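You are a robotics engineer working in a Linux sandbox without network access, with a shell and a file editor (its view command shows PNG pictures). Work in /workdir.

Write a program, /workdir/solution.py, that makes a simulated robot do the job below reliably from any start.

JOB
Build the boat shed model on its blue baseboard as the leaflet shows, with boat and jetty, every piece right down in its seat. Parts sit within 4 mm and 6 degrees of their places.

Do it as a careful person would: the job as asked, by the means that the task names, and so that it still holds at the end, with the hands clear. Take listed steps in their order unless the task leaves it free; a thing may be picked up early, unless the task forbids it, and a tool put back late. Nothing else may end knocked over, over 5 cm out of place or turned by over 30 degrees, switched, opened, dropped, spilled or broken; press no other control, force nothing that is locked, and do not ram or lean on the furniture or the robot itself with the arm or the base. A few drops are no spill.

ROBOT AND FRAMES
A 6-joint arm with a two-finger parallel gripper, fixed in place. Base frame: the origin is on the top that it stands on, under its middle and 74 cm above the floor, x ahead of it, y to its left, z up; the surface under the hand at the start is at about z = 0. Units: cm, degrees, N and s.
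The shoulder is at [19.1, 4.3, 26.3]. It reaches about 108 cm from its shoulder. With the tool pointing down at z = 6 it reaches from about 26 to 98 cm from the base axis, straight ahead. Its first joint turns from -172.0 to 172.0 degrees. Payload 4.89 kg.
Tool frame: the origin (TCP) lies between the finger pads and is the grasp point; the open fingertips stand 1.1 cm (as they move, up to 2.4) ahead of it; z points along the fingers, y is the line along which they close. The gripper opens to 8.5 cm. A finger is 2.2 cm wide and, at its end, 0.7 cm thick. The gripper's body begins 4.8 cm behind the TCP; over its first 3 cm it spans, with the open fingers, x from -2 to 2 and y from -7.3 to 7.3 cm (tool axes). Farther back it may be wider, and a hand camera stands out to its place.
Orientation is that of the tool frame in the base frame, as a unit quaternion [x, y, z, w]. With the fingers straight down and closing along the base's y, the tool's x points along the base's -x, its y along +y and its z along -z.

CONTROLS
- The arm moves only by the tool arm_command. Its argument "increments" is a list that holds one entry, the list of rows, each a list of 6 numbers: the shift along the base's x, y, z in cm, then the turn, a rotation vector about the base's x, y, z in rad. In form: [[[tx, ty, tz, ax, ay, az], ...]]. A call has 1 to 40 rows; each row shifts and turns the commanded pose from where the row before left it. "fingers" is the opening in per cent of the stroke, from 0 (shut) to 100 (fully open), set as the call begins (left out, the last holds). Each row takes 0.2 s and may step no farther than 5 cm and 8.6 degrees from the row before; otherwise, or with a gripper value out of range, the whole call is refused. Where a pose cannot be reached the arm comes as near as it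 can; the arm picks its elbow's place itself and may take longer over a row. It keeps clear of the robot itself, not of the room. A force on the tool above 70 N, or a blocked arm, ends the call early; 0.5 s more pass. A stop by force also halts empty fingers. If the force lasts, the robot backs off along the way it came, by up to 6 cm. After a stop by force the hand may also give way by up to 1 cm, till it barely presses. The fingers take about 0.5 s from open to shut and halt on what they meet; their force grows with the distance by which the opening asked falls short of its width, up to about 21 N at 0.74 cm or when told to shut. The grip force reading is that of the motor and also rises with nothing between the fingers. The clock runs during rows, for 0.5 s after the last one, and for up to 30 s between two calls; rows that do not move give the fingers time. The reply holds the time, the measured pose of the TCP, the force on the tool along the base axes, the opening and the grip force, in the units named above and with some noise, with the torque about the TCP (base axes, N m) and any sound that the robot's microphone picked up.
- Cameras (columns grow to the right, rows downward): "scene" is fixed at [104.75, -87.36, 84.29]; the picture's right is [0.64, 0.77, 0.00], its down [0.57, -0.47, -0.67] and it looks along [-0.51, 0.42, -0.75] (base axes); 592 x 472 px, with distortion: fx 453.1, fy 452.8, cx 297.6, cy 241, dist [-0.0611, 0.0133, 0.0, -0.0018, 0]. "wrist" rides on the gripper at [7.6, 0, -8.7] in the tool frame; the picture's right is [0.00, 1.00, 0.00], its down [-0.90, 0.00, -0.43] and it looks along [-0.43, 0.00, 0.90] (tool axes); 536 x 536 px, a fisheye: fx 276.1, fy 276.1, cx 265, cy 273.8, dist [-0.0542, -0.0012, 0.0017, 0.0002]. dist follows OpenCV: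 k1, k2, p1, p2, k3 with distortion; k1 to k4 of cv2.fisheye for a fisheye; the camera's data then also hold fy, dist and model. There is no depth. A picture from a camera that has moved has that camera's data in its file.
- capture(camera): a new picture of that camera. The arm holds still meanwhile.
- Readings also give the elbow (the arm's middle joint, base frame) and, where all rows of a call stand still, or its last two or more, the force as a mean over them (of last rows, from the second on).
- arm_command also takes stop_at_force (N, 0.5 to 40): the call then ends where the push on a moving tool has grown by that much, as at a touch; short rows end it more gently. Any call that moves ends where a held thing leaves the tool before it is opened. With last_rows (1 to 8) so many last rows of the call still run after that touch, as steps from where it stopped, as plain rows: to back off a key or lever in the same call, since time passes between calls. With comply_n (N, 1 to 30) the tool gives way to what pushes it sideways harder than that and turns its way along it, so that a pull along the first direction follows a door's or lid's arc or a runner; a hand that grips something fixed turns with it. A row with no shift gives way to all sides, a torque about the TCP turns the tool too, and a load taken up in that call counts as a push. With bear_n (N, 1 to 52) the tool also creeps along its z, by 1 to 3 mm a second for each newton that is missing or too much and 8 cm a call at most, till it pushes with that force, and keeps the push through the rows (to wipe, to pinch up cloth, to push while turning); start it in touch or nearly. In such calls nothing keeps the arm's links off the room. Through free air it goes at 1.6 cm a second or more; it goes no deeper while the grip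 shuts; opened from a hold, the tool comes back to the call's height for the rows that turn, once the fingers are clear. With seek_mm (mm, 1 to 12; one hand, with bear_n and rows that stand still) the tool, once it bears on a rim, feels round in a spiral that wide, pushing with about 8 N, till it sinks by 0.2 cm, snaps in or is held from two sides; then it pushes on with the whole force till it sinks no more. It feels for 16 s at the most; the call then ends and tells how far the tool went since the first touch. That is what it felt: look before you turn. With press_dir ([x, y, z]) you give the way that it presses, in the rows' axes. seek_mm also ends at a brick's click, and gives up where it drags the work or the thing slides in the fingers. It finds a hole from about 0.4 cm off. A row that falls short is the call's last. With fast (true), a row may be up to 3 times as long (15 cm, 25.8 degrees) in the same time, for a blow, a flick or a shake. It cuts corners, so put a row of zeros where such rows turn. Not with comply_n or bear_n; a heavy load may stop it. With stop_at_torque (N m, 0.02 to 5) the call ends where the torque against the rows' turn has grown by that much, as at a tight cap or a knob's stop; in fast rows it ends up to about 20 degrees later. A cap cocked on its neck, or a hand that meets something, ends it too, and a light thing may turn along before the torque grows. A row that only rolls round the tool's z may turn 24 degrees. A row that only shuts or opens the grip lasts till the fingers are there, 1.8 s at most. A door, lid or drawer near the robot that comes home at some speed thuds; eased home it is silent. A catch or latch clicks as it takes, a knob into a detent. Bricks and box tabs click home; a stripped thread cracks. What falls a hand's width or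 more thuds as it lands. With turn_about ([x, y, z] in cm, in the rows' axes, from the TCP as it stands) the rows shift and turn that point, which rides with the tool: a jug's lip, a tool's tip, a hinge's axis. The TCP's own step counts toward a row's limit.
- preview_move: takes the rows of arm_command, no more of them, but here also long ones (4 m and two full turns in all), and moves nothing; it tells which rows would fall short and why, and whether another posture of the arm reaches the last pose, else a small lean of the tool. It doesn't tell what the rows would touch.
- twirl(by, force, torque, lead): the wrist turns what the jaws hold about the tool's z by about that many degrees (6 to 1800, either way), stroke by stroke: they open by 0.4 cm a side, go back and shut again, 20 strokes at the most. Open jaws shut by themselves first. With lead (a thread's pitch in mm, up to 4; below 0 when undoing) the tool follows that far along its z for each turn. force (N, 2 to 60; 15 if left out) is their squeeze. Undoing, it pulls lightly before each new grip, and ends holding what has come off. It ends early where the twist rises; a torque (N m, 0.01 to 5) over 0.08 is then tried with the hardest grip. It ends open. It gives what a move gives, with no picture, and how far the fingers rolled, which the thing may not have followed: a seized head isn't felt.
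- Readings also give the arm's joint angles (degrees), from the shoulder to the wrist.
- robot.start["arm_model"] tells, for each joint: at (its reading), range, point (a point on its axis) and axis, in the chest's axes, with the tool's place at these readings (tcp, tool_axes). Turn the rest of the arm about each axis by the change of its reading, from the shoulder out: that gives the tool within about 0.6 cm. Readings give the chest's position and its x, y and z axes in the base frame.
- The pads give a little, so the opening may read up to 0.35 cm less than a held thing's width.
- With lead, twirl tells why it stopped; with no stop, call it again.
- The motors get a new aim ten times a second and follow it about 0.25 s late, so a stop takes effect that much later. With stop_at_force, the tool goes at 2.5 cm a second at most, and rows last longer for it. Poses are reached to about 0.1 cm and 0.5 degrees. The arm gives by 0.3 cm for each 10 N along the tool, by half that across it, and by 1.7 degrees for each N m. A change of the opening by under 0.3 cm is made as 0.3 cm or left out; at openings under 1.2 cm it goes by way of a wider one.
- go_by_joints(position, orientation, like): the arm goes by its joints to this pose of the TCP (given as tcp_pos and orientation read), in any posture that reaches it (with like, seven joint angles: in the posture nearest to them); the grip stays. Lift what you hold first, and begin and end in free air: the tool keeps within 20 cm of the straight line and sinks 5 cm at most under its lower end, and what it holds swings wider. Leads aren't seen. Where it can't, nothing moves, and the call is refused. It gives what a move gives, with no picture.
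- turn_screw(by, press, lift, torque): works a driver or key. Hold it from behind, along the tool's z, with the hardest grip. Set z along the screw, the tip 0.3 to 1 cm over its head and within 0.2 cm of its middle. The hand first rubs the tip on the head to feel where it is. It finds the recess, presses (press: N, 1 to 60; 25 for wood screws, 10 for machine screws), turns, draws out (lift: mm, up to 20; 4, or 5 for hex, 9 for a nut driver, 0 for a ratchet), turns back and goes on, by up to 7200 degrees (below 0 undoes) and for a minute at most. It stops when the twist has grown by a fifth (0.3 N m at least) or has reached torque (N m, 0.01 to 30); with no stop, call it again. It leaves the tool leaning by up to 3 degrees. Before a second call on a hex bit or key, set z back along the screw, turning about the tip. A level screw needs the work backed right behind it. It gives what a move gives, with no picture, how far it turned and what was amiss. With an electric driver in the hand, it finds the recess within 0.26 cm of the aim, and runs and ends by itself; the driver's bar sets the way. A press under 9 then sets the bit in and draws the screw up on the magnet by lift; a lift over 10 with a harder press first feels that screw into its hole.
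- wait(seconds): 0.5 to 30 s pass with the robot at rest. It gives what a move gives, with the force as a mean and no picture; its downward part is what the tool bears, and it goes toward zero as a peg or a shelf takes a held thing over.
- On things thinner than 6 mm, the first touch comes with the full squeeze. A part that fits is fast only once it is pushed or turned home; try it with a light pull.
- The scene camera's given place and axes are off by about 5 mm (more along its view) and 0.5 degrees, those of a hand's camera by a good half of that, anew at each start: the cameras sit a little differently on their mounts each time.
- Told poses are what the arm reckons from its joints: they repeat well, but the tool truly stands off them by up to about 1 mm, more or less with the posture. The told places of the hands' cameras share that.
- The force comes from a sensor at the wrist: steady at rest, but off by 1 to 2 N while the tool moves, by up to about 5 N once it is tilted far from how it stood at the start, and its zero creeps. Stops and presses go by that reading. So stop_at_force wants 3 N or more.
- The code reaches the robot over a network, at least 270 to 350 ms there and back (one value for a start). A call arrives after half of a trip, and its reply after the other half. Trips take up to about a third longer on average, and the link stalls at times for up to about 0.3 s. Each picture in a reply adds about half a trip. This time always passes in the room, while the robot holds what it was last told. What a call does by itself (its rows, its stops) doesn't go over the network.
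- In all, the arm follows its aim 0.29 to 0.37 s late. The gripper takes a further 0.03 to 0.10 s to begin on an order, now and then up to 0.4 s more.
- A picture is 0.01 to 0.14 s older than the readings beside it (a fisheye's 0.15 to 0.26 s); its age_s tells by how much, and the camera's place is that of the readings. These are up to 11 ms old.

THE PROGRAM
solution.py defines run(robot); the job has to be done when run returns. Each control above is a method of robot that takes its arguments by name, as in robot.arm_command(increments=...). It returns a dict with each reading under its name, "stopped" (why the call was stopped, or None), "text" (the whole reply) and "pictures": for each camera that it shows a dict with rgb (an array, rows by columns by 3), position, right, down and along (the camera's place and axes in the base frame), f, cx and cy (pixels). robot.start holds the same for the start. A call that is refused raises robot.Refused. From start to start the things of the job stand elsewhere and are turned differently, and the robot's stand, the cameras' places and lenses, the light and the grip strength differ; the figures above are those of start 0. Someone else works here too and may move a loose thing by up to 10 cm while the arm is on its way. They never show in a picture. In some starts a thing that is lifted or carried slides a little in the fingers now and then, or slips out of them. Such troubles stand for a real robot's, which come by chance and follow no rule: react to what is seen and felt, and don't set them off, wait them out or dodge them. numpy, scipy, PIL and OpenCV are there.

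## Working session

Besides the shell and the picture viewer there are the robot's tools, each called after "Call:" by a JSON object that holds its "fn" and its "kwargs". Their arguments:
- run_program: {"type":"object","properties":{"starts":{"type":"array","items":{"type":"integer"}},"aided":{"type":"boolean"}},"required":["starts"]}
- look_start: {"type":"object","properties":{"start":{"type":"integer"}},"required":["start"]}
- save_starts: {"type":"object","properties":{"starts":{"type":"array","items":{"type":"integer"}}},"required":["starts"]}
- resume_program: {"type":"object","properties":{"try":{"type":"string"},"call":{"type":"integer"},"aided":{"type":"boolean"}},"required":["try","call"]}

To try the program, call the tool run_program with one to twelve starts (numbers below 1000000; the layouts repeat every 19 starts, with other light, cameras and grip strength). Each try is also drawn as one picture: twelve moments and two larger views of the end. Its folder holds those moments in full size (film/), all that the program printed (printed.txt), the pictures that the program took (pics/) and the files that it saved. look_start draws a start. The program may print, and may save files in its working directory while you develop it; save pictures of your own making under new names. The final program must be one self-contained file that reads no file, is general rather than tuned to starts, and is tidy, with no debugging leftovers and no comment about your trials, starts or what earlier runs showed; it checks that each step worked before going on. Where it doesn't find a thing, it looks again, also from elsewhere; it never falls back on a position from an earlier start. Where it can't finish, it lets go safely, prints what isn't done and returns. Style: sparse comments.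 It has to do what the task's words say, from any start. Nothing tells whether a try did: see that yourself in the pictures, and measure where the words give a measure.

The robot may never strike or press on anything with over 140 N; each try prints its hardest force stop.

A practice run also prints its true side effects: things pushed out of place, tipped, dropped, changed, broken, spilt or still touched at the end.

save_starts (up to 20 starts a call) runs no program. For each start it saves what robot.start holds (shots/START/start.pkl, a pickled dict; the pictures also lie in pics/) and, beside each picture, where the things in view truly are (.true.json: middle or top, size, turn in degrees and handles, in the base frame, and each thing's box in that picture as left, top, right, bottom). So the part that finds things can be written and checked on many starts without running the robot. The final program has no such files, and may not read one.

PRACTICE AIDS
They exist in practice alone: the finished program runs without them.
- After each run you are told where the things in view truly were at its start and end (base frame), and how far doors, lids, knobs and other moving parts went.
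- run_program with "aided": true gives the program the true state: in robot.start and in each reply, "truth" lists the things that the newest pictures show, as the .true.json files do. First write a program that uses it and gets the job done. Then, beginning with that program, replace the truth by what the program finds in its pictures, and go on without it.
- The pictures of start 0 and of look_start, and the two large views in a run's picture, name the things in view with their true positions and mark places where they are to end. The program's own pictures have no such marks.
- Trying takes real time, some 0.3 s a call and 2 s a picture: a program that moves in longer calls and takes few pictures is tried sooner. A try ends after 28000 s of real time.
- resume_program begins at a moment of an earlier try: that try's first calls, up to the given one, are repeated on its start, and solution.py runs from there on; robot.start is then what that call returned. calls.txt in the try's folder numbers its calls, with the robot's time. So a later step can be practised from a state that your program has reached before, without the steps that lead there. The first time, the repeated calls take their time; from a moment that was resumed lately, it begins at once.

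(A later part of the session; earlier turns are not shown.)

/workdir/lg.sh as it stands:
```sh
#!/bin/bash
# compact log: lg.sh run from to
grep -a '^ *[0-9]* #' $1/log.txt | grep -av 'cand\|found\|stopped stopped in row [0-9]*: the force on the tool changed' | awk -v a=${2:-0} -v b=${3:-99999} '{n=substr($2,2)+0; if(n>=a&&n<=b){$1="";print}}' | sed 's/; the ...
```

```bash
cd /workdir; cat src/f_job.py | sed -n 1,430p
```

```text
# ---------------------------------------------------------------- the job

class Failed(Exception):
    pass


class NotFound(Exception):
    pass


Plan = collections.namedtuple("Plan", "cost turn grip gap direct")

# Rounds of viewpoints: distance from the first joint, angle from the baseboard's bearing, turn of the hand.
STATIONS = (((34, 22, 90), (36, -6, -50), (58, 18, 80), (78, 14, 60), (96, 14, 140), (96, -4, -140), (78, -6, -70)),
            ((88, 4, -110), (70, 4, 0), (46, 6, 130), (40, 28, 20), (58, 24, -60), (96, -12, 140), (96, 20, -140)),
            ((50, -25, -90), (75, -22, -120), (100, -18, 150), (100, 25, -150), (70, 30, 120)))
SLIDES = (0, 1.4, 2.8)
# The tries at a seat, in steps of a kind's two probes.
TRIES = np.array([(0, 0), (0, 0), (1, 0), (-1, 0), (0, 1), (0, -1),
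                  (2, 0), (-2, 0), (1, 1), (-1, -1), (1, -1), (-1, 1)])


class Part:
    def __init__(self, kind, pose):
        self.kind, self.pose = kind, pose
        self.step, self.seat = None, None

    @property
    def middle(self):
        return apply(self.pose, self.kind.shape.middle)

    @property
    def footing(self):
        """A level frame at its middle, x along its longest level extent."""
        axes = self.pose[:2, :3] * self.kind.shape.size
        return at(*self.middle, heading(axes[:, np.linalg.norm(axes, axis=0).argmax()]))


class Builder:
    def __init__(self, robot):
        self.arm = Arm(robot)
        self.home = self.arm.pose
        self.board, self.table = None, None
        self.parts, self.racks, self.leads, self.missing = [], [], [], None
        self.furniture = [(STAND, np.eye(4))]
        self.held, self.hold, self.gripped, self.width, self.direct = None, None, None, 0.0, False
        self.board_in_doubt, self.model_in_doubt = False, False
        self.tries = [itertools.cycle(TRIES) for _ in STEPS]
        self.setbacks, self.rng = 0, np.random.default_rng(0)

    # -------- what is where

    def bodies(self, *without):
        for part in self.seated():
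            part.pose = self.board @ part.seat
        if self.held:
            self.held.pose = self.arm.pose @ self.hold
        return [(p.kind.shape, p.pose) for p in self.parts if p not in without]

    def fixtures(self):
        return self.racks + ([] if self.board is None else [(BOARD, self.board)])

    def surroundings(self, part=None):
        return self.bodies(part) + self.fixtures() + self.furniture

    def room(self, *without):
        return Room(self.arm, self.bodies(self.held, *without) + self.fixtures(), self.furniture)

    def seated(self):
        return [p for p in self.parts if p.seat is not None]

    def loose(self, kind):
        return [p for p in self.parts if p.kind is kind and p.seat is None]

    def wanted(self, kind):
        return sum(k is kind for k, _ in STEPS) - sum(p.kind is kind for p in self.parts)

    def steps_left(self):
        return [k for k in range(len(STEPS)) if not any(p.step == k for p in self.seated())]

    def built_height(self):
        return 3 + max([0.7] + [p.seat[2, 3] + p.kind.shape.hi[2] for p in self.seated()])

    def add(self, part):
        """Notes a part that was found, and the rack or the seat in which it stands."""
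        kind, pose = part.kind, part.pose
        if kind.rack and tilt_of(pose) < 2 and abs(pose[2, 3] - kind.foot) < 0.2:
            self.racks.append((kind.rack, pose))
        for step, turn in itertools.product(self.steps_left(), kind.turns):
            if STEPS[step][0] is kind and kind.distance(pose, self.board @ STEPS[step][1] @ turn) < 0.2:
                part.step, part.seat = step, STEPS[step][1] @ turn
        self.parts.append(part)

    def lose(self, part, why):
        self.bodies()
        self.parts.remove(part)
        self.missing = part
        if part is self.held:
            self.held = None
        raise Failed(f"the {part.kind.name} {why}")

    # -------- getting about

    def check_grip(self):
        if self.held and self.arm.gap < self.width / 2:
            self.model_in_doubt = True
            self.lose(self.held, "slipped out of the fingers")

    def checked(self, stopped):
        self.check_grip()
        if stopped:
            raise Failed("the hand was held up on its way")

    def travel(self, *goals, gap=None):
        """Goes to the first of the goals to which there is a clear way, and tells its number."""
        arm, room = self.arm, self.room()
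        load = apply(self.hold, self.held.kind.shape.skin) if self.held else None
        for k, goal in enumerate(goals):
            for poses in itertools.islice(room.routes(goal, max(arm.gap, gap or 0), load), 5):
                if arm.allows(poses):
                    self.checked(arm.follow(poses, gap=gap))
                    return k
        raise Failed("there is no clear way for the hand")

    def vantage(self, pos, height, turn):
        """A pose over a place with the camera's side turned away from the robot's by turn; it leans to reach far."""
        out = self.arm.outward(pos)
        for lean in range(0, 31, 5):
            pose = leaning((pos[0], pos[1], height), out, lean, heading(out) + 180 + turn)
            if self.arm.posture(pose)[1] > 20:
                break
        return self.arm.drawn_in(pose, 20)

    def look_from(self, pos, height, turn):
        inward = unit(((self.home if self.board is None else self.board)[:3, 3] - pos) * (1, 1, 0))
        self.travel(*[self.vantage(pos + inward * far, height + far / 3, turn) for far in (0, 6, 12, 18, 30)],
                    gap=None if self.held else 8.5)
        return self.arm.look()

    def look_around(self, pos, height):
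        """Views of a place from four sides."""
        out = self.arm.outward(pos)
        return [self.look_from(pos - apply(at(yaw=turn), out) * 7, height, turn) for turn in (135, 45, -45, -135)]

    def rise(self):
        """Straight up, till the hand and what it holds are above the model."""
        arm = self.arm
        lowest = arm.pose[2, 3] - 2.5
        if self.held:
            lowest = apply(arm.pose @ self.hold, self.held.kind.shape.corners)[:, 2].min()
        if lowest < self.built_height() + 1.5:
            arm.go(shifted(arm.pose, EZ * (self.built_height() + 2 - lowest)), 1.0)

    # -------- finding the baseboard

    def board_near(self, view, pose):
        """The best fit of the baseboard, with whatever is built on it, within some 3 cm of a pose."""
        fits = []
        for dx, dy in itertools.product((0, -2, 2), repeat=2):
            guess = pose @ at(dx, dy)
            others = [(p.kind.shape, p.pose if p.seat is None else guess @ p.seat) for p in self.parts]
            fits.append(Fit([view], BOARD, guess, (2, 2, 1, 0.6, 0.6, 4), others, (1.5, 1.5, 1.2, 0, 0, 4)))
        return max(fits, key=lambda f: f.evidence)

    def board_in(self, view, area):
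        fits = [self.board_near(view, at(x, y, 3, yaw + turn))
                for _, x, y, yaw in spot([view], BOARD_MARKS, area, 1, step=0.5) for turn in (0, 180)
                if self.board is None or abs(wrap(yaw + turn - yaw_of(self.board))) < 90]
        best = max(fits, key=lambda f: f.score, default=None)
        if best: log('  board_in', best.pose, best.score, best.count)  #D
        if best and best.score > 0.7 and best.count > 200:
            return level(best.pose, 3)

    def find_board(self):
        arm = self.arm
        first = heading(arm.outward(arm.pose[:3, 3]))
        for turn in (0, 35, 70, -35):
            seen = spot([arm.look_scene()], BOARD_MARKS, around(arm.shoulder, 105), 1, step=0.5)
            places = [np.array([x, y, 0]) for merit, x, y, _ in seen if merit > 0.45]
            for place in places + [arm.shoulder + apply(at(yaw=first + turn), (55, 0, 0))]:
                board = self.board_in(self.look_from(place, 36, 0), around(arm.pose[:3, 3], 40))
                if board is not None:
                    return board
        raise Failed("the baseboard was not found")

    def regain_board(self):
        for turn in (0, 90, -90, 150):
            view = self.look_from(self.board[:3, 3], 34, turn)
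            board = self.board if self.check_board(view) else self.board_in(view, around(self.board[:3, 3], 16))
            if board is not None:
                self.board, self.board_in_doubt = board, False
                return
        raise Failed("the baseboard was not found again")

    def check_board(self, view):
        guess = level(self.board, 3)
        fit = Fit([view], BOARD, guess, (1, 1, 0.1, 0.15, 0.15, 2), self.bodies(), (0.8, 0.8, 0, 0, 0, 2))
        log('  board', inv(self.board) @ fit.pose, fit.score, fit.count, fit.support[[0, 1, 5]])  #D
        if fit.score > 0.55 and fit.support[:2].min() > 0.38:
            self.board = fit.pose
            return True

    def calibrate(self):
        arm = self.arm
        for _ in range(4):
            self.board, views = self.find_board(), []
            for turn, pitch in ((-125, 0), (-45, 22), (40, -12), (125, 10)):
                self.travel(self.vantage(self.board[:3, 3], 18, turn) @ turned(EY, pitch))
                views.append(arm.look())
            fits = [self.board_near(view, self.board) for view in views]
            log('calib fits', np.array([f.score for f in fits]))  #D
            if min(f.score for f in fits) > 0.6:
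                self.board, rms = calibrate(views, [f.pose for f in fits], BOARD, arm.mount)
                log('calib', self.board, rms, offset(np.eye(4), arm.mount))  #D
                if rms < 0.35:
                    return
                arm.mount[:] = np.eye(4)
        raise Failed("the hand's camera could not be aligned on the baseboard")

    # -------- finding parts

    def credit(self, views, kind, fit, others):
        """How far the edges and the colour bear out a fit; above 1 it is trusted."""
        seen, right = np.sum([v.share(kind.colour, apply(fit.pose, kind.inside), others) for v in views], 0)
        tint = right / max(seen, 3)
        credit = min(fit.score / 0.6, fit.support[:2].min() / 0.42, tint / 0.45, fit.count / 40)
        if credit > 0.75: log('  cand', kind.name, fit.pose, fit.score, fit.count, fit.support[:2], tint, credit)  #D
        return credit

    def taken(self, kind, pose):
        pts = apply(pose, kind.inside)
        return any((shape.depth(apply(inv(where), pts)) > -0.15).mean() > 0.25
                   for shape, where in self.bodies() + [(BOARD, self.board)])

    def upright_fits(self, views, kind, area):
        """Fits at the places where the colour suggests a part that stands as it was stored."""
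        marks = [(kind.colour, kind.inside + EZ * kind.foot)] + (BOAT_MARKS if kind is rowing_boat else [])
        turns, play = ((0, 30, 60), 15) if kind is post else ((0,), 5)
        rest, others, fits = [view.without(self.bodies()) for view in views], self.surroundings(), []
        for _, x, y, yaw in spot(rest, marks, area, self.wanted(kind) + 4, max(180, kind.period)):
            poses = [at(x, y, kind.foot, yaw + turn) for turn in turns]
            fits += [Fit(views, kind.shape, pose, (1, 1, 0.08, 0.2, 0.2, 10), others, (0.8, 0.8, 0, 0, 0, play))
                     for pose in poses if not self.taken(kind, pose)]
        return fits

    def slanted_fits(self, views, kind, area):
        """Fits for a part that may lie in any way on the table or on other things."""
        shape, others, room = kind.shape, self.surroundings(), self.room()
        levers = np.linalg.norm(np.cross((shape.corners - shape.middle)[:, None], np.eye(3)), axis=2).max(0)
        span = np.r_[0.6, 0.6, 0.6, np.minimum(18, np.degrees(0.7 / levers))]

        def fitted(pose, span):
            return Fit(views, shape, pose, span * 2, others, span, pose @ at(*shape.middle))

        def rests(pose, within):
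            pts = apply(pose, shape.skin)
            return (min(pts[:, 2].min(), room.off_furniture(pts).min()) > -within
                    and (pts[:, 2] - room.height(pts, 0.4)).min() < within)

        def balanced(pose):
            pts = apply(pose, shape.skin)
            feet = np.float32(pts[pts[:, 2] - room.height(pts, 0.6) < 1.6, :2])
            return cv2.pointPolygonTest(cv2.convexHull(feet), apply(pose, shape.middle)[:2], True) > -1

        def settled(pose):
            turn = swing(pose[:3, :3] @ kind.stance(pose[2, :3])[1][2, :3], EZ)
            pose = about(apply(pose, shape.middle), turn) @ pose
            pts = apply(pose, shape.skin)
            return shifted(pose, EZ * (room.height(pts) - pts[:, 2]).max())

        def suggested(blanked):
            poses = tumble([view.without(blanked) for view in views], kind, area, self.built_height() + 10)
            return list(itertools.islice((p for p in poses if rests(p, 2.2)), 5))

        # Blanking all known parts leaves the fewest false leads, but hides whatever lies on top of them.
        poses = suggested(self.bodies()) + suggested([body for body in self.bodies() if body[0] is shape])
        poses = [pose @ turn for pose in poses for turn in kind.lookalikes]
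        poses += [self.board @ at(z=0.5) @ STEPS[k][1] for k in self.steps_left() if STEPS[k][0] is kind]
        fits = sorted((fitted(p, span) for p in poses if not self.taken(kind, p)), key=lambda f: -f.evidence)
        fits = [fitted(pose, span / 2) for f in fits[:6] for pose in (f.pose, settled(f.pose))]
        for fit in fits:
            if kind is beam and fit.pose[2, 2] < 0 or kind is roof_purlin and fit.pose[2, 2] < -0.9:
                fit.pose = fit.pose @ kind.flip
        return [f for f in fits if rests(f.pose, 1.6) and apply(f.pose, shape.corners)[:, 2].min() > -0.4
                and (f.score > 0.72 or balanced(f.pose))]

    def adopt(self, views, kind, fits):
        """Adds the wanted parts that the best fits show and notes doubtful ones. Tells whether it added any."""
        known = len(self.parts)
        for fit in sorted(fits, key=lambda f: -f.evidence):
            if not self.wanted(kind) or fit.count < 150 or self.taken(kind, fit.pose):
                continue
            credit = self.credit(views, kind, fit, self.surroundings())
            if credit > 1:
                self.add(Part(kind, fit.pose))
                log('found', kind.name, fit.pose, fit.score, self.parts[-1].step)  #D
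            elif credit > 0.65:
                self.leads.append((credit, Part(kind, fit.pose)))
        return len(self.parts) > known

    def gather(self, views, area, fallen):
        """Adds the wanted parts that the views show. Tells whether all parts are known now."""
        self.leads = []
        for kind in KINDS:
            while self.wanted(kind):
                fits = self.upright_fits(views, kind, area) + (self.slanted_fits(views, kind, area) if fallen else [])
                if not self.adopt(views, kind, fits):
                    break
        return not any(map(self.wanted, KINDS))

    def follow_leads(self, fallen):
        """Takes a closer look at the doubtful parts. Tells whether all parts are known now."""
        visited = []
        for _, part in sorted(self.leads, key=lambda lead: -lead[0]):
            fresh = len(visited) < 5 and all(np.linalg.norm(part.middle - place) > 5 for place in visited)
            if fresh and self.wanted(part.kind) and not self.taken(part.kind, part.pose):
                log('lead', part.kind.name, part.pose)  #D
                visited.append(part.middle)
                with contextlib.suppress(Failed):
                    views = self.look_around(part.middle, max(17, self.built_height() + 4))
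                    if self.gather(views, around(part.middle, 20), fallen):
                        return True

    def find_leaflet(self, views, area):
        fits = [Fit(views, LEAFLET, at(x, y, 0, yaw), (3, 3, 0.1, 0.2, 0.2, 5), span=(2, 3, 0, 0, 0, 5))
                for _, x, y, yaw in spot(views, LEAFLET_MARKS, area, 3, 360, 1.0)]
        best = max(fits, key=lambda f: f.evidence, default=None)
        if best: log('leaflet', best.pose, best.score, best.count)  #D
        if best and best.score > 0.6:
            self.furniture.append((LEAFLET, best.pose))

    def survey(self, fallen):
        """Looks over the table till every part is known."""
        arm, area = self.arm, around(self.board[:3, 3], 62)
        bearing = heading(arm.outward(self.board[:3, 3]))
        for stations in STATIONS:
            views = [self.look_from(arm.shoulder + apply(at(yaw=bearing + aside), (radius, 0, 0)), 28, turn)
                     for radius, aside, turn in stations]
            if not self.table:
                self.table = Table(views, area, arm.shoulder)
                self.furniture.append((PARTITION, self.table.back))
            if not any(shape is LEAFLET for shape, _ in self.furniture):
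                self.find_leaflet(views, area)
            if self.gather(views, area, fallen) or self.follow_leads(fallen):
                return

    def forget_moved(self, views, place):
        """Forgets the loose parts near a place that the views no longer show."""
        for part in [p for p in self.parts if p.seat is None and np.linalg.norm((p.middle - place)[:2]) < 15]:
            others = self.surroundings(part)
            fit = Fit(views, part.kind.shape, part.pose, (0.2, 0.2, 0.05, 0.3, 0.3, 2), others, pivot=part.footing)
            if fit.count > 150 and self.credit(views, part.kind, fit, others) < 0.7:
                log('forgot', part.kind.name, part.pose, fit.score)  #D
                self.parts.remove(part)

    def regain(self, part):
        """Looks for a part round the place where it was last, then everywhere."""
        self.missing = None
        for height in (24, 30):
            views = self.look_around(part.middle, height)
            self.forget_moved(views, part.middle)
            if self.gather(views, around(part.middle, 22), fallen=True) or self.follow_leads(fallen=True):
                return
        self.survey(fallen=True)

    def refit(self, part, view):
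        kind, others = part.kind, self.surroundings(part)
        lean = 0.15 if tilt_of(part.pose) < 1.5 else 0.5
        fit = Fit([view], kind.shape, part.pose, (1, 1, 0.05, lean, lean, 6), others, (1, 1, 0, 0, 0, 5), part.footing)
        log('refit', kind.name, inv(part.pose) @ fit.pose, fit.score, fit.count, fit.support)  #D
        if self.credit([view], kind, fit, others) < 0.88:
            self.lose(part, "is not where it was")
        part.pose = fit.pose
        if kind is roof_purlin and abs(fit.pose[2, 2]) > 0.9 and self.notches_up(part, view) == (fit.pose[2, 2] > 0):
            part.pose = fit.pose @ kind.flip
            raise Failed("the purlin lies the other way up")

    def notches_up(self, part, view):
        """Whether a purlin's upper face changes its brightness sharply where the notches are, and not between them."""
        patch = np.insert(grid_over(((-1.1, -0.3), (1.1, 0.3)), 0.05), 2, PURLIN.hi[2] * (part.pose[2, 2] > 0), axis=2)

        def sharpness(places):
            uvs = [view.project(apply(part.pose, patch + EX * x)) for x in places]
            return np.median([np.abs(np.gradient(view.sample(uv, view.tint)[..., 2].mean(0))).max()
                              for uv in uvs if view.sample(uv, view.clear).min() > 0.9] or [0])

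        log('  notches up', sharpness((-10, 0, 10)) / sharpness((-7, -5, -3, 3, 5, 7)))  #D
        return sharpness((-10, 0, 10)) > 2.2 * sharpness((-7, -5, -3, 3, 5, 7))

    # -------- picking

    def opening(self, room, tool, width):
        """The widest opening with which the hand can come down to this grip, or None."""
        way = tool, backed(tool, 2), backed(tool, 4)
        if not too_flat(tool) and all(map(self.arm.reaches, way)) and room.admits(tool, width, 0.2):
            gaps = (min(8.5, width + extra) for extra in (2.2, 1.3, 0.7))
            return next((gap for gap in gaps if all(room.admits(p, gap, 0.2) for p in way)), None)

    def targets(self, room, kind, hold, width, seat):
        """The seat's equivalent turns that the hand can serve, each with how far above the seat it has to let go."""
        for turn in kind.turns:
            tool = self.board @ seat @ turn @ inv(hold)
            if self.arm.reaches(tool, 20):
                for short in np.arange(0, 1.05 if kind is post else 0.05, 0.1):
                    if room.admits(shifted(tool, EZ * short), width + 0.6, 0.2, above=0.1):
                        yield seat @ turn, short
                        break

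    def ranked(self, part, seat, grips, turns):
        """The grips that the hand can reach, best first. After setbacks the order is shuffled somewhat."""
        room, found = self.room(part), []
        for grip in grips + [None]:
            found.sort(key=lambda plan: plan.cost)
            while found and (grip is None or found[0].cost < grip.cost):
                yield found.pop(0)
            for turn in turns if grip else ():
                tool = part.pose @ turn @ grip.tool
                gap = self.opening(room, tool, grip.width)
                if gap:
                    direct = grip.firm and any(self.targets(room, part.kind, inv(grip.tool), grip.width, seat))
                    cost = grip.cost + abs(self.arm.posture(tool)[2]) / 900 + 0.3 * (gap < grip.width + 1)
                    cost += 3 * (not direct) + self.rng.uniform(0, 0.4) * max(0, self.setbacks - 1)
                    found.append(Plan(cost, turn, grip, gap, direct))

    def plans(self, part, seat):
        kind = part.kind
        yield from self.ranked(part, seat, kind.grips, kind.turns[:max(1, len(kind.turns) // 2)])
        yield from self.ranked(part, seat, kind.odd_grips(tuple(part.pose[2, :3].round(2))), kind.turns[:1])
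```

```bash
cd /workdir; ls runs/035_start126 runs/035_start126/film | head -50; grep -n "beam" runs/035_start126/printed.txt | head -20; ./lg.sh runs/035_start126 0 380 170 | grep -i "beam\|TROUBLE" | head -40
```

```text
runs/035_start126:
calls.txt
film
film.png
log.pkl
log.txt
pics
printed.txt
solution.py

runs/035_start126/film:
00_0s.png
01_46s.png
02_112s.png
03_194s.png
04_311s.png
05_485s.png
06_752s.png
07_931s.png
08_1156s.png
09_1425s.png
10_1758s.png
11_2104s.png
1:#381 the beam is not where it was
2:#422 the beam had to be pushed nearer
3:#463 the beam had to be pushed nearer
4:#517 the beam had to be pushed nearer
5:#558 the beam had to be pushed nearer
6:#599 the beam had to be pushed nearer
8:#694 the beam had to be pushed nearer
10:#756 the beam is not where it was
11:#772 the beam lies where the hand cannot take it
12:#789 the beam lies where the hand cannot take it
13:#818 the beam lies where the hand cannot take it
14:Stopped: the beam lies where the hand cannot take it.
15:Not in place: beam (1), truss (3), purlin (3)
 #315 plan beam (array([0., 1., 0.]), array([2.5, 0. , 0.6]), -15, 0, 0.15, np.float64(1.1), 0) 3.10 False
 #318 refit beam [-0.01 -0.02 -0.00 | yaw 0.1 tilt -0.0 -0.0] 1.00 238 [1. 1. 1. 1. 1. 1.]
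 #321 refit beam [-0.01 -0.04 0.01 | yaw -0.0 tilt -0.0 -0.0] 1.00 189 [1. 1. 1. 1. 1. 1.]
 #333 plan beam (array([0., 1., 0.]), array([-2.5, 0. , 0.6]), 0, 0, 0.15, np.float64(1.54), 0) 4.00 False
 #336 refit beam [-0.01 -0.02 0.02 | yaw 0.1 tilt -0.0 -0.0] 1.00 238 [1. 1. 1. 1. 1. 1.]
 #339 refit beam [-0.02 -0.06 0.01 | yaw -0.0 tilt -0.0 -0.0] 1.00 238 [1. 1. 1. 1. 1. 1.]
 #351 plan beam ((-2, 0, 0.25), 180, 0, 0.0, 0.0) 4.00 True
 #354 refit beam [0.14 -0.07 -0.05 | yaw 0.0 tilt 0.0 0.0] 1.00 238 [1. 1. 1. 1. 1. 1.]
 #357 refit beam [0.01 0.05 -0.00 | yaw 0.0 tilt -0.1 -0.0] 0.94 238 [0.82 0.97 1. 0.97 1. 0.94]
 #374 sits beam [-0.05 0.02 0.01 | yaw 0.0 tilt -0.1 0.0] 0.85 230 0.06
 #375 plan beam ((0, 0, 0.25), 0, 0, 0.0, 0.0) 4.00 True
 #378 refit beam [0.02 0.09 -0.09 | yaw 0.2 tilt -0.1 0.0] 1.00 238 [1. 1. 1. 1. 1. 1.]
```

```bash
cd /workdir; sed -n 430,801p src/f_job.py
```

```text
        yield from self.ranked(part, seat, kind.odd_grips(tuple(part.pose[2, :3].round(2))), kind.turns[:1])

    def first_allowed(self, part, plans):
        arm = self.arm
        for plan in itertools.islice(plans, 24):
            tool = part.pose @ plan.turn @ plan.grip.tool
            above = arm.drawn_in(shifted(tool, EZ * 12 + arm.outward(tool[:3, 3]) * 8))
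            if arm.allows(arm.path(arm.pose, above, 20, 45) + [backed(tool, 4), backed(tool, -0.2)]):
                return plan

    def clear_of(self, part, tool):
        """The tool drawn back along its axis till the fingers are off the part."""
        while part.kind.shape.depth(apply(inv(part.pose) @ tool, hand_skin(0.0))).max() > -1.3:
            tool = backed(tool, 0.3)
        return tool

    def hovers(self, part, tool, gap, lowest):
        """Poses over a grip from which the camera sees the part."""
        room, near, out = self.room(), self.clear_of(part, tool), self.arm.outward(tool[:3, 3])
        for rise in np.arange(max(0.3, lowest - near[2, 3]), 30):
            pose = self.arm.drawn_in(shifted(near, EZ * rise))
            if room.admits(pose, gap, 0.8):
                break
        return [pose] + [self.arm.drawn_in(shifted(pose, out * far)) for far in (3, 6)]

    def pick(self, part, plan):
        arm, (_, turn, grip, gap, self.direct) = self.arm, plan
        log('plan', part.kind.name, grip.desc, gap, self.direct)  #D
        for lowest in (self.built_height() + 4, 0):
            goals = self.hovers(part, part.pose @ turn @ grip.tool, max(gap, 6.0), lowest)
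            if lowest or apart(goals[0], arm.pose)[0] > 3:
                self.travel(*goals, gap=max(gap, 6.0))
                self.refit(part, arm.look())
        tool = part.pose @ turn @ grip.tool
        near = self.clear_of(part, tool)
        self.checked(arm.go(arm.drawn_in(raised(near, max(near[2, 3], arm.pose[2, 3]))), gap=gap, rest=3))
        if arm.follow(arm.path(arm.pose, near, 0.5) + arm.path(near, tool, 0.5), stop_at_force=6):
            arm.go(near, 0.5)
            self.lose(part, "could not be reached without touching something")
        hold = inv(arm.pose) @ part.pose @ turn
        arm.grip(0)
        log('gripped', arm.gap, arm.force, inv(grip.tool) @ inv(hold))  #D
        if abs(arm.gap - grip.width) > 0.4:
            arm.grip(gap)
            arm.go(near, 0.5)
            self.lose(part, "was missed by the fingers")
        across = hold[:3, :3] @ grip.axis
        turn = swing(across, EY * np.sign(across[1]))
        squared = about(EZ * (tip_ahead(grip.width) - 1), turn) @ hold
        self.held, self.width, tilt = part, arm.gap, tilt_of(part.pose)
        self.hold = self.gripped = shifted(squared, -EY * apply(squared, grip.centre)[1])
        self.checked(arm.go(arm.drawn_in(shifted(arm.aim, (part.pose[:3, 2] if tilt < 20 else EZ) * 3.0)), 0.5))
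        if tilt > 2 or apart(turn, np.eye(4))[1] > 3:
            self.measure_hold(arm.look(), [self.hold, hold])

    # -------- carrying and setting down

    def pads(self):
        """The place between the pads, with y across them and z as near to straight down as that allows."""
        tool = self.arm.pose @ at(z=tip_ahead(self.width) - 1)
        return tool @ turned(EY, np.degrees(np.arctan2(-tool[2, 0], -tool[2, 2])))

    def measure_hold(self, view, guesses):
        """Finds how the part sits in the fingers when it may have shifted or turned in any way."""
        part, pads = self.held, self.pads()
        fits = [Fit([view], part.kind.shape, self.arm.pose @ guess, (0.3, 0.2, 0.4, 3, 4, 3), self.surroundings(part),
                    (0.5, 0.4, 0.8, 6, 8, 4), pads) for guess in guesses]
        fit = max(fits, key=lambda f: f.score)
        for f in fits: log('  measured', offset(pads, f.pose @ inv(part.pose) @ pads) * (1, 1, 1, 57, 57, 57), f.score, f.count)  #D
        if fit.score > 0.5:
            self.hold = self.gripped = inv(self.arm.pose) @ fit.pose

    def check_hold(self, view, slides):
        """Follows the part as it swings between the pads or slides down by about one of these lengths."""
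        part, pads, pose = self.held, self.pads(), self.arm.pose @ self.gripped
        others = self.surroundings(part)

        def best(pitch, span):
            fits = [Fit([view], part.kind.shape, shifted(pose, pads[:3, 2] * far), (0.05, 0.08, 0.5, 0.15, pitch, 0.15),
                        others, (0, 0.15, 1.0, 0, span, 0), pads) for far in slides]
            return max(zip(fits, slides), key=lambda pair: pair[0].score - 0.04 * pair[1])[0]

        steady, swung = best(0.35, 0), best(4, 10)
        for f in steady, swung: log('  hold', offset(pads, f.pose @ inv(pose) @ pads) * (1, 1, 1, 57, 57, 57), f.score, f.count, f.support[[0, 2, 4]])  #D
        in_sight = not view.hidden(apply(pose, part.kind.keys), others, 0).all()
        better = swung.score > steady.score and swung.support[4] > steady.support[4] + 0.2
        fit = swung if in_sight and better else steady
        if fit.score > 0.5:
            self.hold = inv(self.arm.pose) @ fit.pose
            if fit is swung or apart(fit.pose, pose)[0] > 0.3:
                self.gripped = self.hold
                log('SLID')  #D

    def release(self):
        arm, part = self.arm, self.held
        self.bodies()
        arm.grip(self.width + 0.9)
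        self.held = None
        arm.slide((self.clear_of(part, arm.aim) - arm.aim)[:3, 3], 0.6, rest=2)

    def places(self):
        """Poses on the bare table in which the hand can leave its part, the best for a new grip first."""
        part, room = self.held, self.room()
        kind, found = part.kind, []
        seat = next(STEPS[k][1] for k in self.steps_left() if STEPS[k][0] is kind)
        for (rank, stance), (x, y) in itertools.product(kind.stances, self.table.spots):
            if len(found) > 15 or found and found[0][1] < rank:
                break
            for yaw in range(0, 360, 30):
                pose = at(x, y, 0, yaw) @ stance
                outline, tool = apply(pose, kind.shape.skin), shifted(pose @ inv(self.hold), EZ * 0.5)
                if (self.table.bare(outline).all() and not room.height(outline, 4).any()
                        and self.opening(room, tool, self.width)):
                    onward = next(self.plans(Part(kind, pose), seat), None)
                    found.append(((onward.cost if onward else 99) + abs(self.arm.posture(tool)[2]) / 200, rank, pose))
        log('places', [(round(c, 1), r) for c, r, _ in found])  #D
        return [pose for _, _, pose in sorted(found, key=lambda f: f[0])]

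    def set_down(self, places=None):
        """Leaves the held part on the table, as near to upright as the grip allows."""
        arm, part = self.arm, self.held
        places = places or self.places()
        place = places[self.travel(*[shifted(p @ inv(self.hold), EZ * 3) for p in places[:8]])]
        view = arm.look()
        self.check_hold(view, SLIDES)
        self.measure_hold(view, [self.hold])
        self.checked(arm.go(shifted(place @ inv(self.hold), EZ * 1.0), 0.5, stop_at_force=5))
        touched = arm.slide(-EZ * 4.5, 0.07, stop_at_force=4)
        self.check_grip()
        log('staged', inv(place) @ arm.pose @ self.hold, place, touched, arm.force)  #D
        if not touched:
            self.table.spots = [s for s in self.table.spots if np.linalg.norm(s - place[:2, 3]) > 3]
            raise Failed(f"there is no firm place to set the {part.kind.name} down")
        self.release()
        part.pose = place

    # -------- fetching a part that no grip reaches

    def stroke(self, part, bar, hold):
        """The cost and the hand's poses of the best push into the arm's reach with the side of a held bar."""
        arm, shape, middle = self.arm, bar.kind.shape, part.middle * (1, 1, 0)
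        full, rest = self.room(bar), self.room(bar, part)
        outline, load, found = apply(part.pose, part.kind.shape.skin) * (1, 1, 0), apply(hold, shape.skin), []
        bearing = heading(arm.outward(middle)) + 180 * (np.linalg.norm(middle - arm.shoulder) < 60)
        for side, angle, overlap, roll in itertools.product((1, -1), range(20, 70, 8), (6, 4.5, 3), (0, 15, 30)):
            slant = at(yaw=bearing + side * angle)
            corner = outline[(side * outline @ slant[:3, 1]).argmin()]
            tip = at(*corner) @ slant @ at(overlap, -2.0 * side) @ turned(EY, roll / 6) @ turned(EX, -side * roll)
            first = tip @ at(-shape.hi[0]) @ inv(hold)
            first = shifted(first, EZ * (0.5 - apply(first, load)[:, 2].min()))
            if too_flat(first) or not arm.reaches(first, 14) or not full.admits(first, shape.size[1], 0.6, load, 0.2):
                continue
            way, poses = apply(at(yaw=bearing + side * (angle + 110)), EX), []
            for pull in range(11):
                tool, pushed = shifted(first, way * pull), outline + way * max(0, pull - 2)
                if not (arm.reaches(tool) and rest.admits(tool, shape.size[1], 0.4, load, above=0.2)
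                        and self.table.holds(pushed)):
                    break
                poses.append(tool)
            if len(poses) > 4:
                bare = self.table.bare(np.vstack([apply(tool, load[::20]) for tool in poses] + [pushed]))
                gain = (len(poses) - 3) * np.sin(np.radians(angle + 10))
                found.append((roll / 20 - gain - overlap / 3 - 5 * bare.mean(), poses))
        return min(found, key=lambda stroke: stroke[0], default=(0, None))

    def rake_for(self, part):
        """A beam or purlin that lies on the table, a plan for taking it by one end, and the stroke to make with it."""
        for bar in self.loose(beam) + self.loose(roof_purlin):
            if bar is not part and tilt_of(bar.pose) < 2 and bar.pose[2, 3] < 0.5:
                strokes = {}
                for grip in end_grips(bar.kind.shape):
                    grip.cost, strokes[grip] = self.stroke(part, bar, inv(grip.tool))
                grips = sorted(filter(strokes.get, strokes), key=lambda g: g.cost)
                plan = self.first_allowed(bar, self.ranked(bar, None, grips, bar.kind.turns))
                if plan:
                    return bar, plan, strokes[plan.grip]
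        self.lose(part, "lies where the hand cannot take it")

    def rake(self, part):
        arm = self.arm
        self.refit(part, self.look_from(part.middle, max(16, self.built_height() + 4), 150))
        bar, plan, (first, *rest) = self.rake_for(part)
        self.pick(bar, plan)
        home = level(arm.pose @ self.hold, 0)
        log('rake', first @ self.hold, rest[-1] @ self.hold, len(rest))  #D
        self.travel(arm.drawn_in(shifted(first, EZ * 5)))
        if not arm.go(first, 0.4, stop_at_force=5):
            arm.follow(rest, stop_at_force=6)
            push = (arm.pose - first)[:3, 3] * (1, 1, 0)
            arm.slide(-unit(push) * min(3.5, np.linalg.norm(push)), 0.7)
            part.pose = shifted(part.pose, push / 2)
        self.rise()
        self.set_down([home])
        self.lose(part, "had to be pushed nearer")

    # -------- seating

    def over(self, seat, height):
        return self.board @ at(z=height) @ seat @ inv(self.hold)

    def left(self, seat, hold):
        """How far the held part's key points are above their places in the seat."""
        keys = self.held.kind.keys
        log('   left', (apply(inv(self.board) @ self.arm.pose @ hold, keys) - apply(seat, keys)).ravel(), self.arm.force)  #D
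        return (apply(inv(self.board) @ self.arm.pose @ hold, keys) - apply(seat, keys))[:, 2]

    def observe(self, slides=(0,)):
        self.check_grip()
        view = self.arm.look()
        self.check_hold(view, slides)
        if not self.check_board(view):
            self.board_in_doubt = True
            raise Failed("the baseboard is not where it was")
        return view

    def notch_shift(self, view, seat):
        """Where to aim a purlin: at the notches as the trusses stand, and a little up the roof, which guides it in."""
        notch, shifts = seat[:3, 3] + EZ, []
        for part in [p for p in self.seated() if p.kind is roof_truss]:
            fit = Fit([view], TRUSS, self.board @ part.seat, (0.1, 0.1, 0.01, 0.5, 0.01, 0.6), self.surroundings(part))
            point = np.r_[part.seat[0, 3], notch[1:]]
            if fit.count > 60 and fit.score > 0.6:
                shifts.append(apply(inv(self.board) @ fit.pose @ inv(part.seat), point) - point)
        log('   notches', *shifts)  #D
        return np.mean(shifts or [np.zeros(3)], 0)[:2] + (0, 0.12 * np.sign(RIDGE - notch[1]))

    def lower(self, seat, short, aside):
        """One try at putting the held part home from above the model; tells whether it went in."""
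        arm, kind, high = self.arm, self.held.kind, self.arm.aim[2, 3]
        self.observe(SLIDES)
        self.checked(arm.go(raised(self.over(seat, 0), high)))
        self.checked(arm.go(self.over(seat, kind.entry + 0.5), 0.4, stop_at_force=5))
        view = self.observe()
        aim = (at(*self.notch_shift(view, seat)) @ seat if kind is roof_purlin else seat) @ at(*aside)
        arm.trim(self.over(aim, kind.entry + 0.25), apply(self.hold, kind.keys), 0.05)
        arm.slide(-EZ * (self.left(seat, self.hold).mean() - (short or -0.8)), 0.06, stop_at_force=6)
        left = self.left(seat, self.hold).mean()
        if short + 0.15 < left < kind.entry - 0.3:
            arm.slide(-EZ * (left - (short or -0.8)), 0.06, stop_at_force=9)
        felt = self.left(seat, self.hold)
        self.observe()
        left = np.maximum(felt, self.left(seat, self.hold)) - short
        if left.mean() < 0.25 and left.max() < 0.33 or self.left(seat, self.gripped).max() < short + 0.2:
            return True
        log('NOT IN')  #D
        self.checked(arm.slide(EZ * (high - arm.aim[2, 3]), 0.4))

    def insert(self, step):
        arm, part = self.arm, self.held
        kind, seat = STEPS[step]
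        targets = list(self.targets(self.room(), kind, self.hold, self.width, seat))
        if not targets:
            return self.set_down()
        seat, short = min(targets, key=lambda t: t[1] + abs(arm.posture(self.over(t[0], 0))[2]) / 2000)
        log('insert', step, short)  #D
        self.travel(self.over(seat, max(self.built_height() - 3 - seat[2, 3], kind.entry) + 1.8))
        for aside in itertools.islice(self.tries[step], len(TRIES)):
            if self.lower(seat, short, aside @ kind.probes):
                break
        else:
            self.model_in_doubt = True
            raise Failed(f"the {kind.name} would not go into its seat")
        self.release()
        part.step, part.seat = step, seat
        view = arm.look()
        seen = self.check_board(view) and self.sits(part, [view], (0.05, 0.05, 0.5, 0.3, 1, 0.5))
        # A purlin can hang on a notch at the end that this view does not show.
        self.model_in_doubt = not seen or kind is roof_purlin

    def sits(self, part, views, sigma):
        """Whether the views show the part right down in its seat, as far as they show it."""
        seat, shape, others = self.board @ part.seat, part.kind.shape, self.surroundings(part)
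        fit = Fit(views, shape, seat, (0.08, 0.08, 0.04, 0.4, 0.3, 0.5), others)
        free = Fit(views, shape, seat, sigma, others, np.multiply(sigma, 1.6))
        if free.evidence > fit.evidence and free.pose[2, 3] > seat[2, 3] - 0.15:
            fit = free
        off = part.kind.distance(fit.pose, seat)
        log('  sits', part.kind.name, inv(seat) @ fit.pose, fit.score, fit.count, off)  #D
        return fit.count < 40 or fit.score > 0.45 and off < 0.35

    def covered(self, part):
        pts = apply(part.pose, part.kind.core)
        return (self.room(part).height(pts) > np.percentile(pts[:, 2], 80) + 0.6).mean() > 0.15

    def inspect(self):
        """Checks, from four sides, the seated parts that are not built over."""
        views = self.look_around(self.board[:3, 3], self.built_height() + 9)
        if not any([self.check_board(view) for view in views]):
            self.board_in_doubt = True
            raise Failed("the baseboard is not where it was")
        for part in sorted(self.seated(), key=lambda p: -p.step):
            if not self.covered(part) and not self.sits(part, views, (0.3, 0.3, 0.5, 1.5, 1.5, 1.5)):
                self.lose(part, "is not down in its seat")
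        self.model_in_doubt = False

    def advance(self):
        """Does the next thing that the job needs."""
        self.check_grip()
        if self.board_in_doubt:
            return self.regain_board()
        if self.held and self.model_in_doubt:
            return self.set_down()
        if self.missing:
            return self.regain(self.missing)
        if self.model_in_doubt:
            return self.inspect()
        step = self.steps_left()[0]
        kind, seat = STEPS[step]
        if self.held:
            return self.insert(step) if self.direct else self.set_down()
        if not self.loose(kind):
            self.survey(fallen=True)
        if not self.loose(kind):
            raise NotFound(f"no {kind.name} was found")
        parts = sorted(self.loose(kind), key=lambda p: (tilt_of(p.pose) < 2, apart(at(*p.middle), self.board)[0]))
        for part in parts:
            plan = self.first_allowed(part, self.plans(part, seat))
            if plan:
                return self.pick(part, plan)
        self.rake(parts[0])

    def build(self):
        self.calibrate()
        self.survey(fallen=False)
        fewest, moves = len(STEPS), 0
        while self.steps_left() or self.model_in_doubt:
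            moves += 1
            if moves > 30:
                raise Failed("the work does not get on")
            try:
                self.advance()
            except Failed as failure:
                log('TROUBLE', failure)  #D
                self.setbacks += 1
                if self.setbacks > 12:
                    raise
                # Repeated setbacks call for a fresh look at the model and a fresh grip.
                self.model_in_doubt |= self.setbacks % 3 == 0
                self.rise()
            if len(self.steps_left()) < fewest:
                fewest, moves, self.setbacks = len(self.steps_left()), 0, 0

    def withdraw(self):
        """Puts down whatever the hand still holds and leaves the work clear."""
        arm = self.arm
        arm.aim = arm.pose
        self.rise()
        with contextlib.suppress(Failed):
            if self.held:
                self.set_down()
        if self.held:
            arm.slide(-EZ * (arm.pose[2, 3] - 2), 0.3, stop_at_force=3)
            self.release()
        self.rise()
        with contextlib.suppress(Failed):
            self.travel(self.home, self.vantage(arm.pose[:3, 3], 40, 0), gap=8.5)


def run(robot):
    builder = Builder(robot)
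    try:
        builder.build()
    except (Failed, NotFound, robot.Refused) as failure:
        print(f"Stopped: {failure}.")
    builder.withdraw()
    left = collections.Counter(STEPS[k][0].name for k in builder.steps_left())
    if left:
        print("Not in place:", ", ".join(f"{name} ({n})" for name, n in left.items()))
    elif builder.model_in_doubt:
        print("All parts are placed, but the finished model could not be checked.")
    else:
        print("The boat shed is built.")
```

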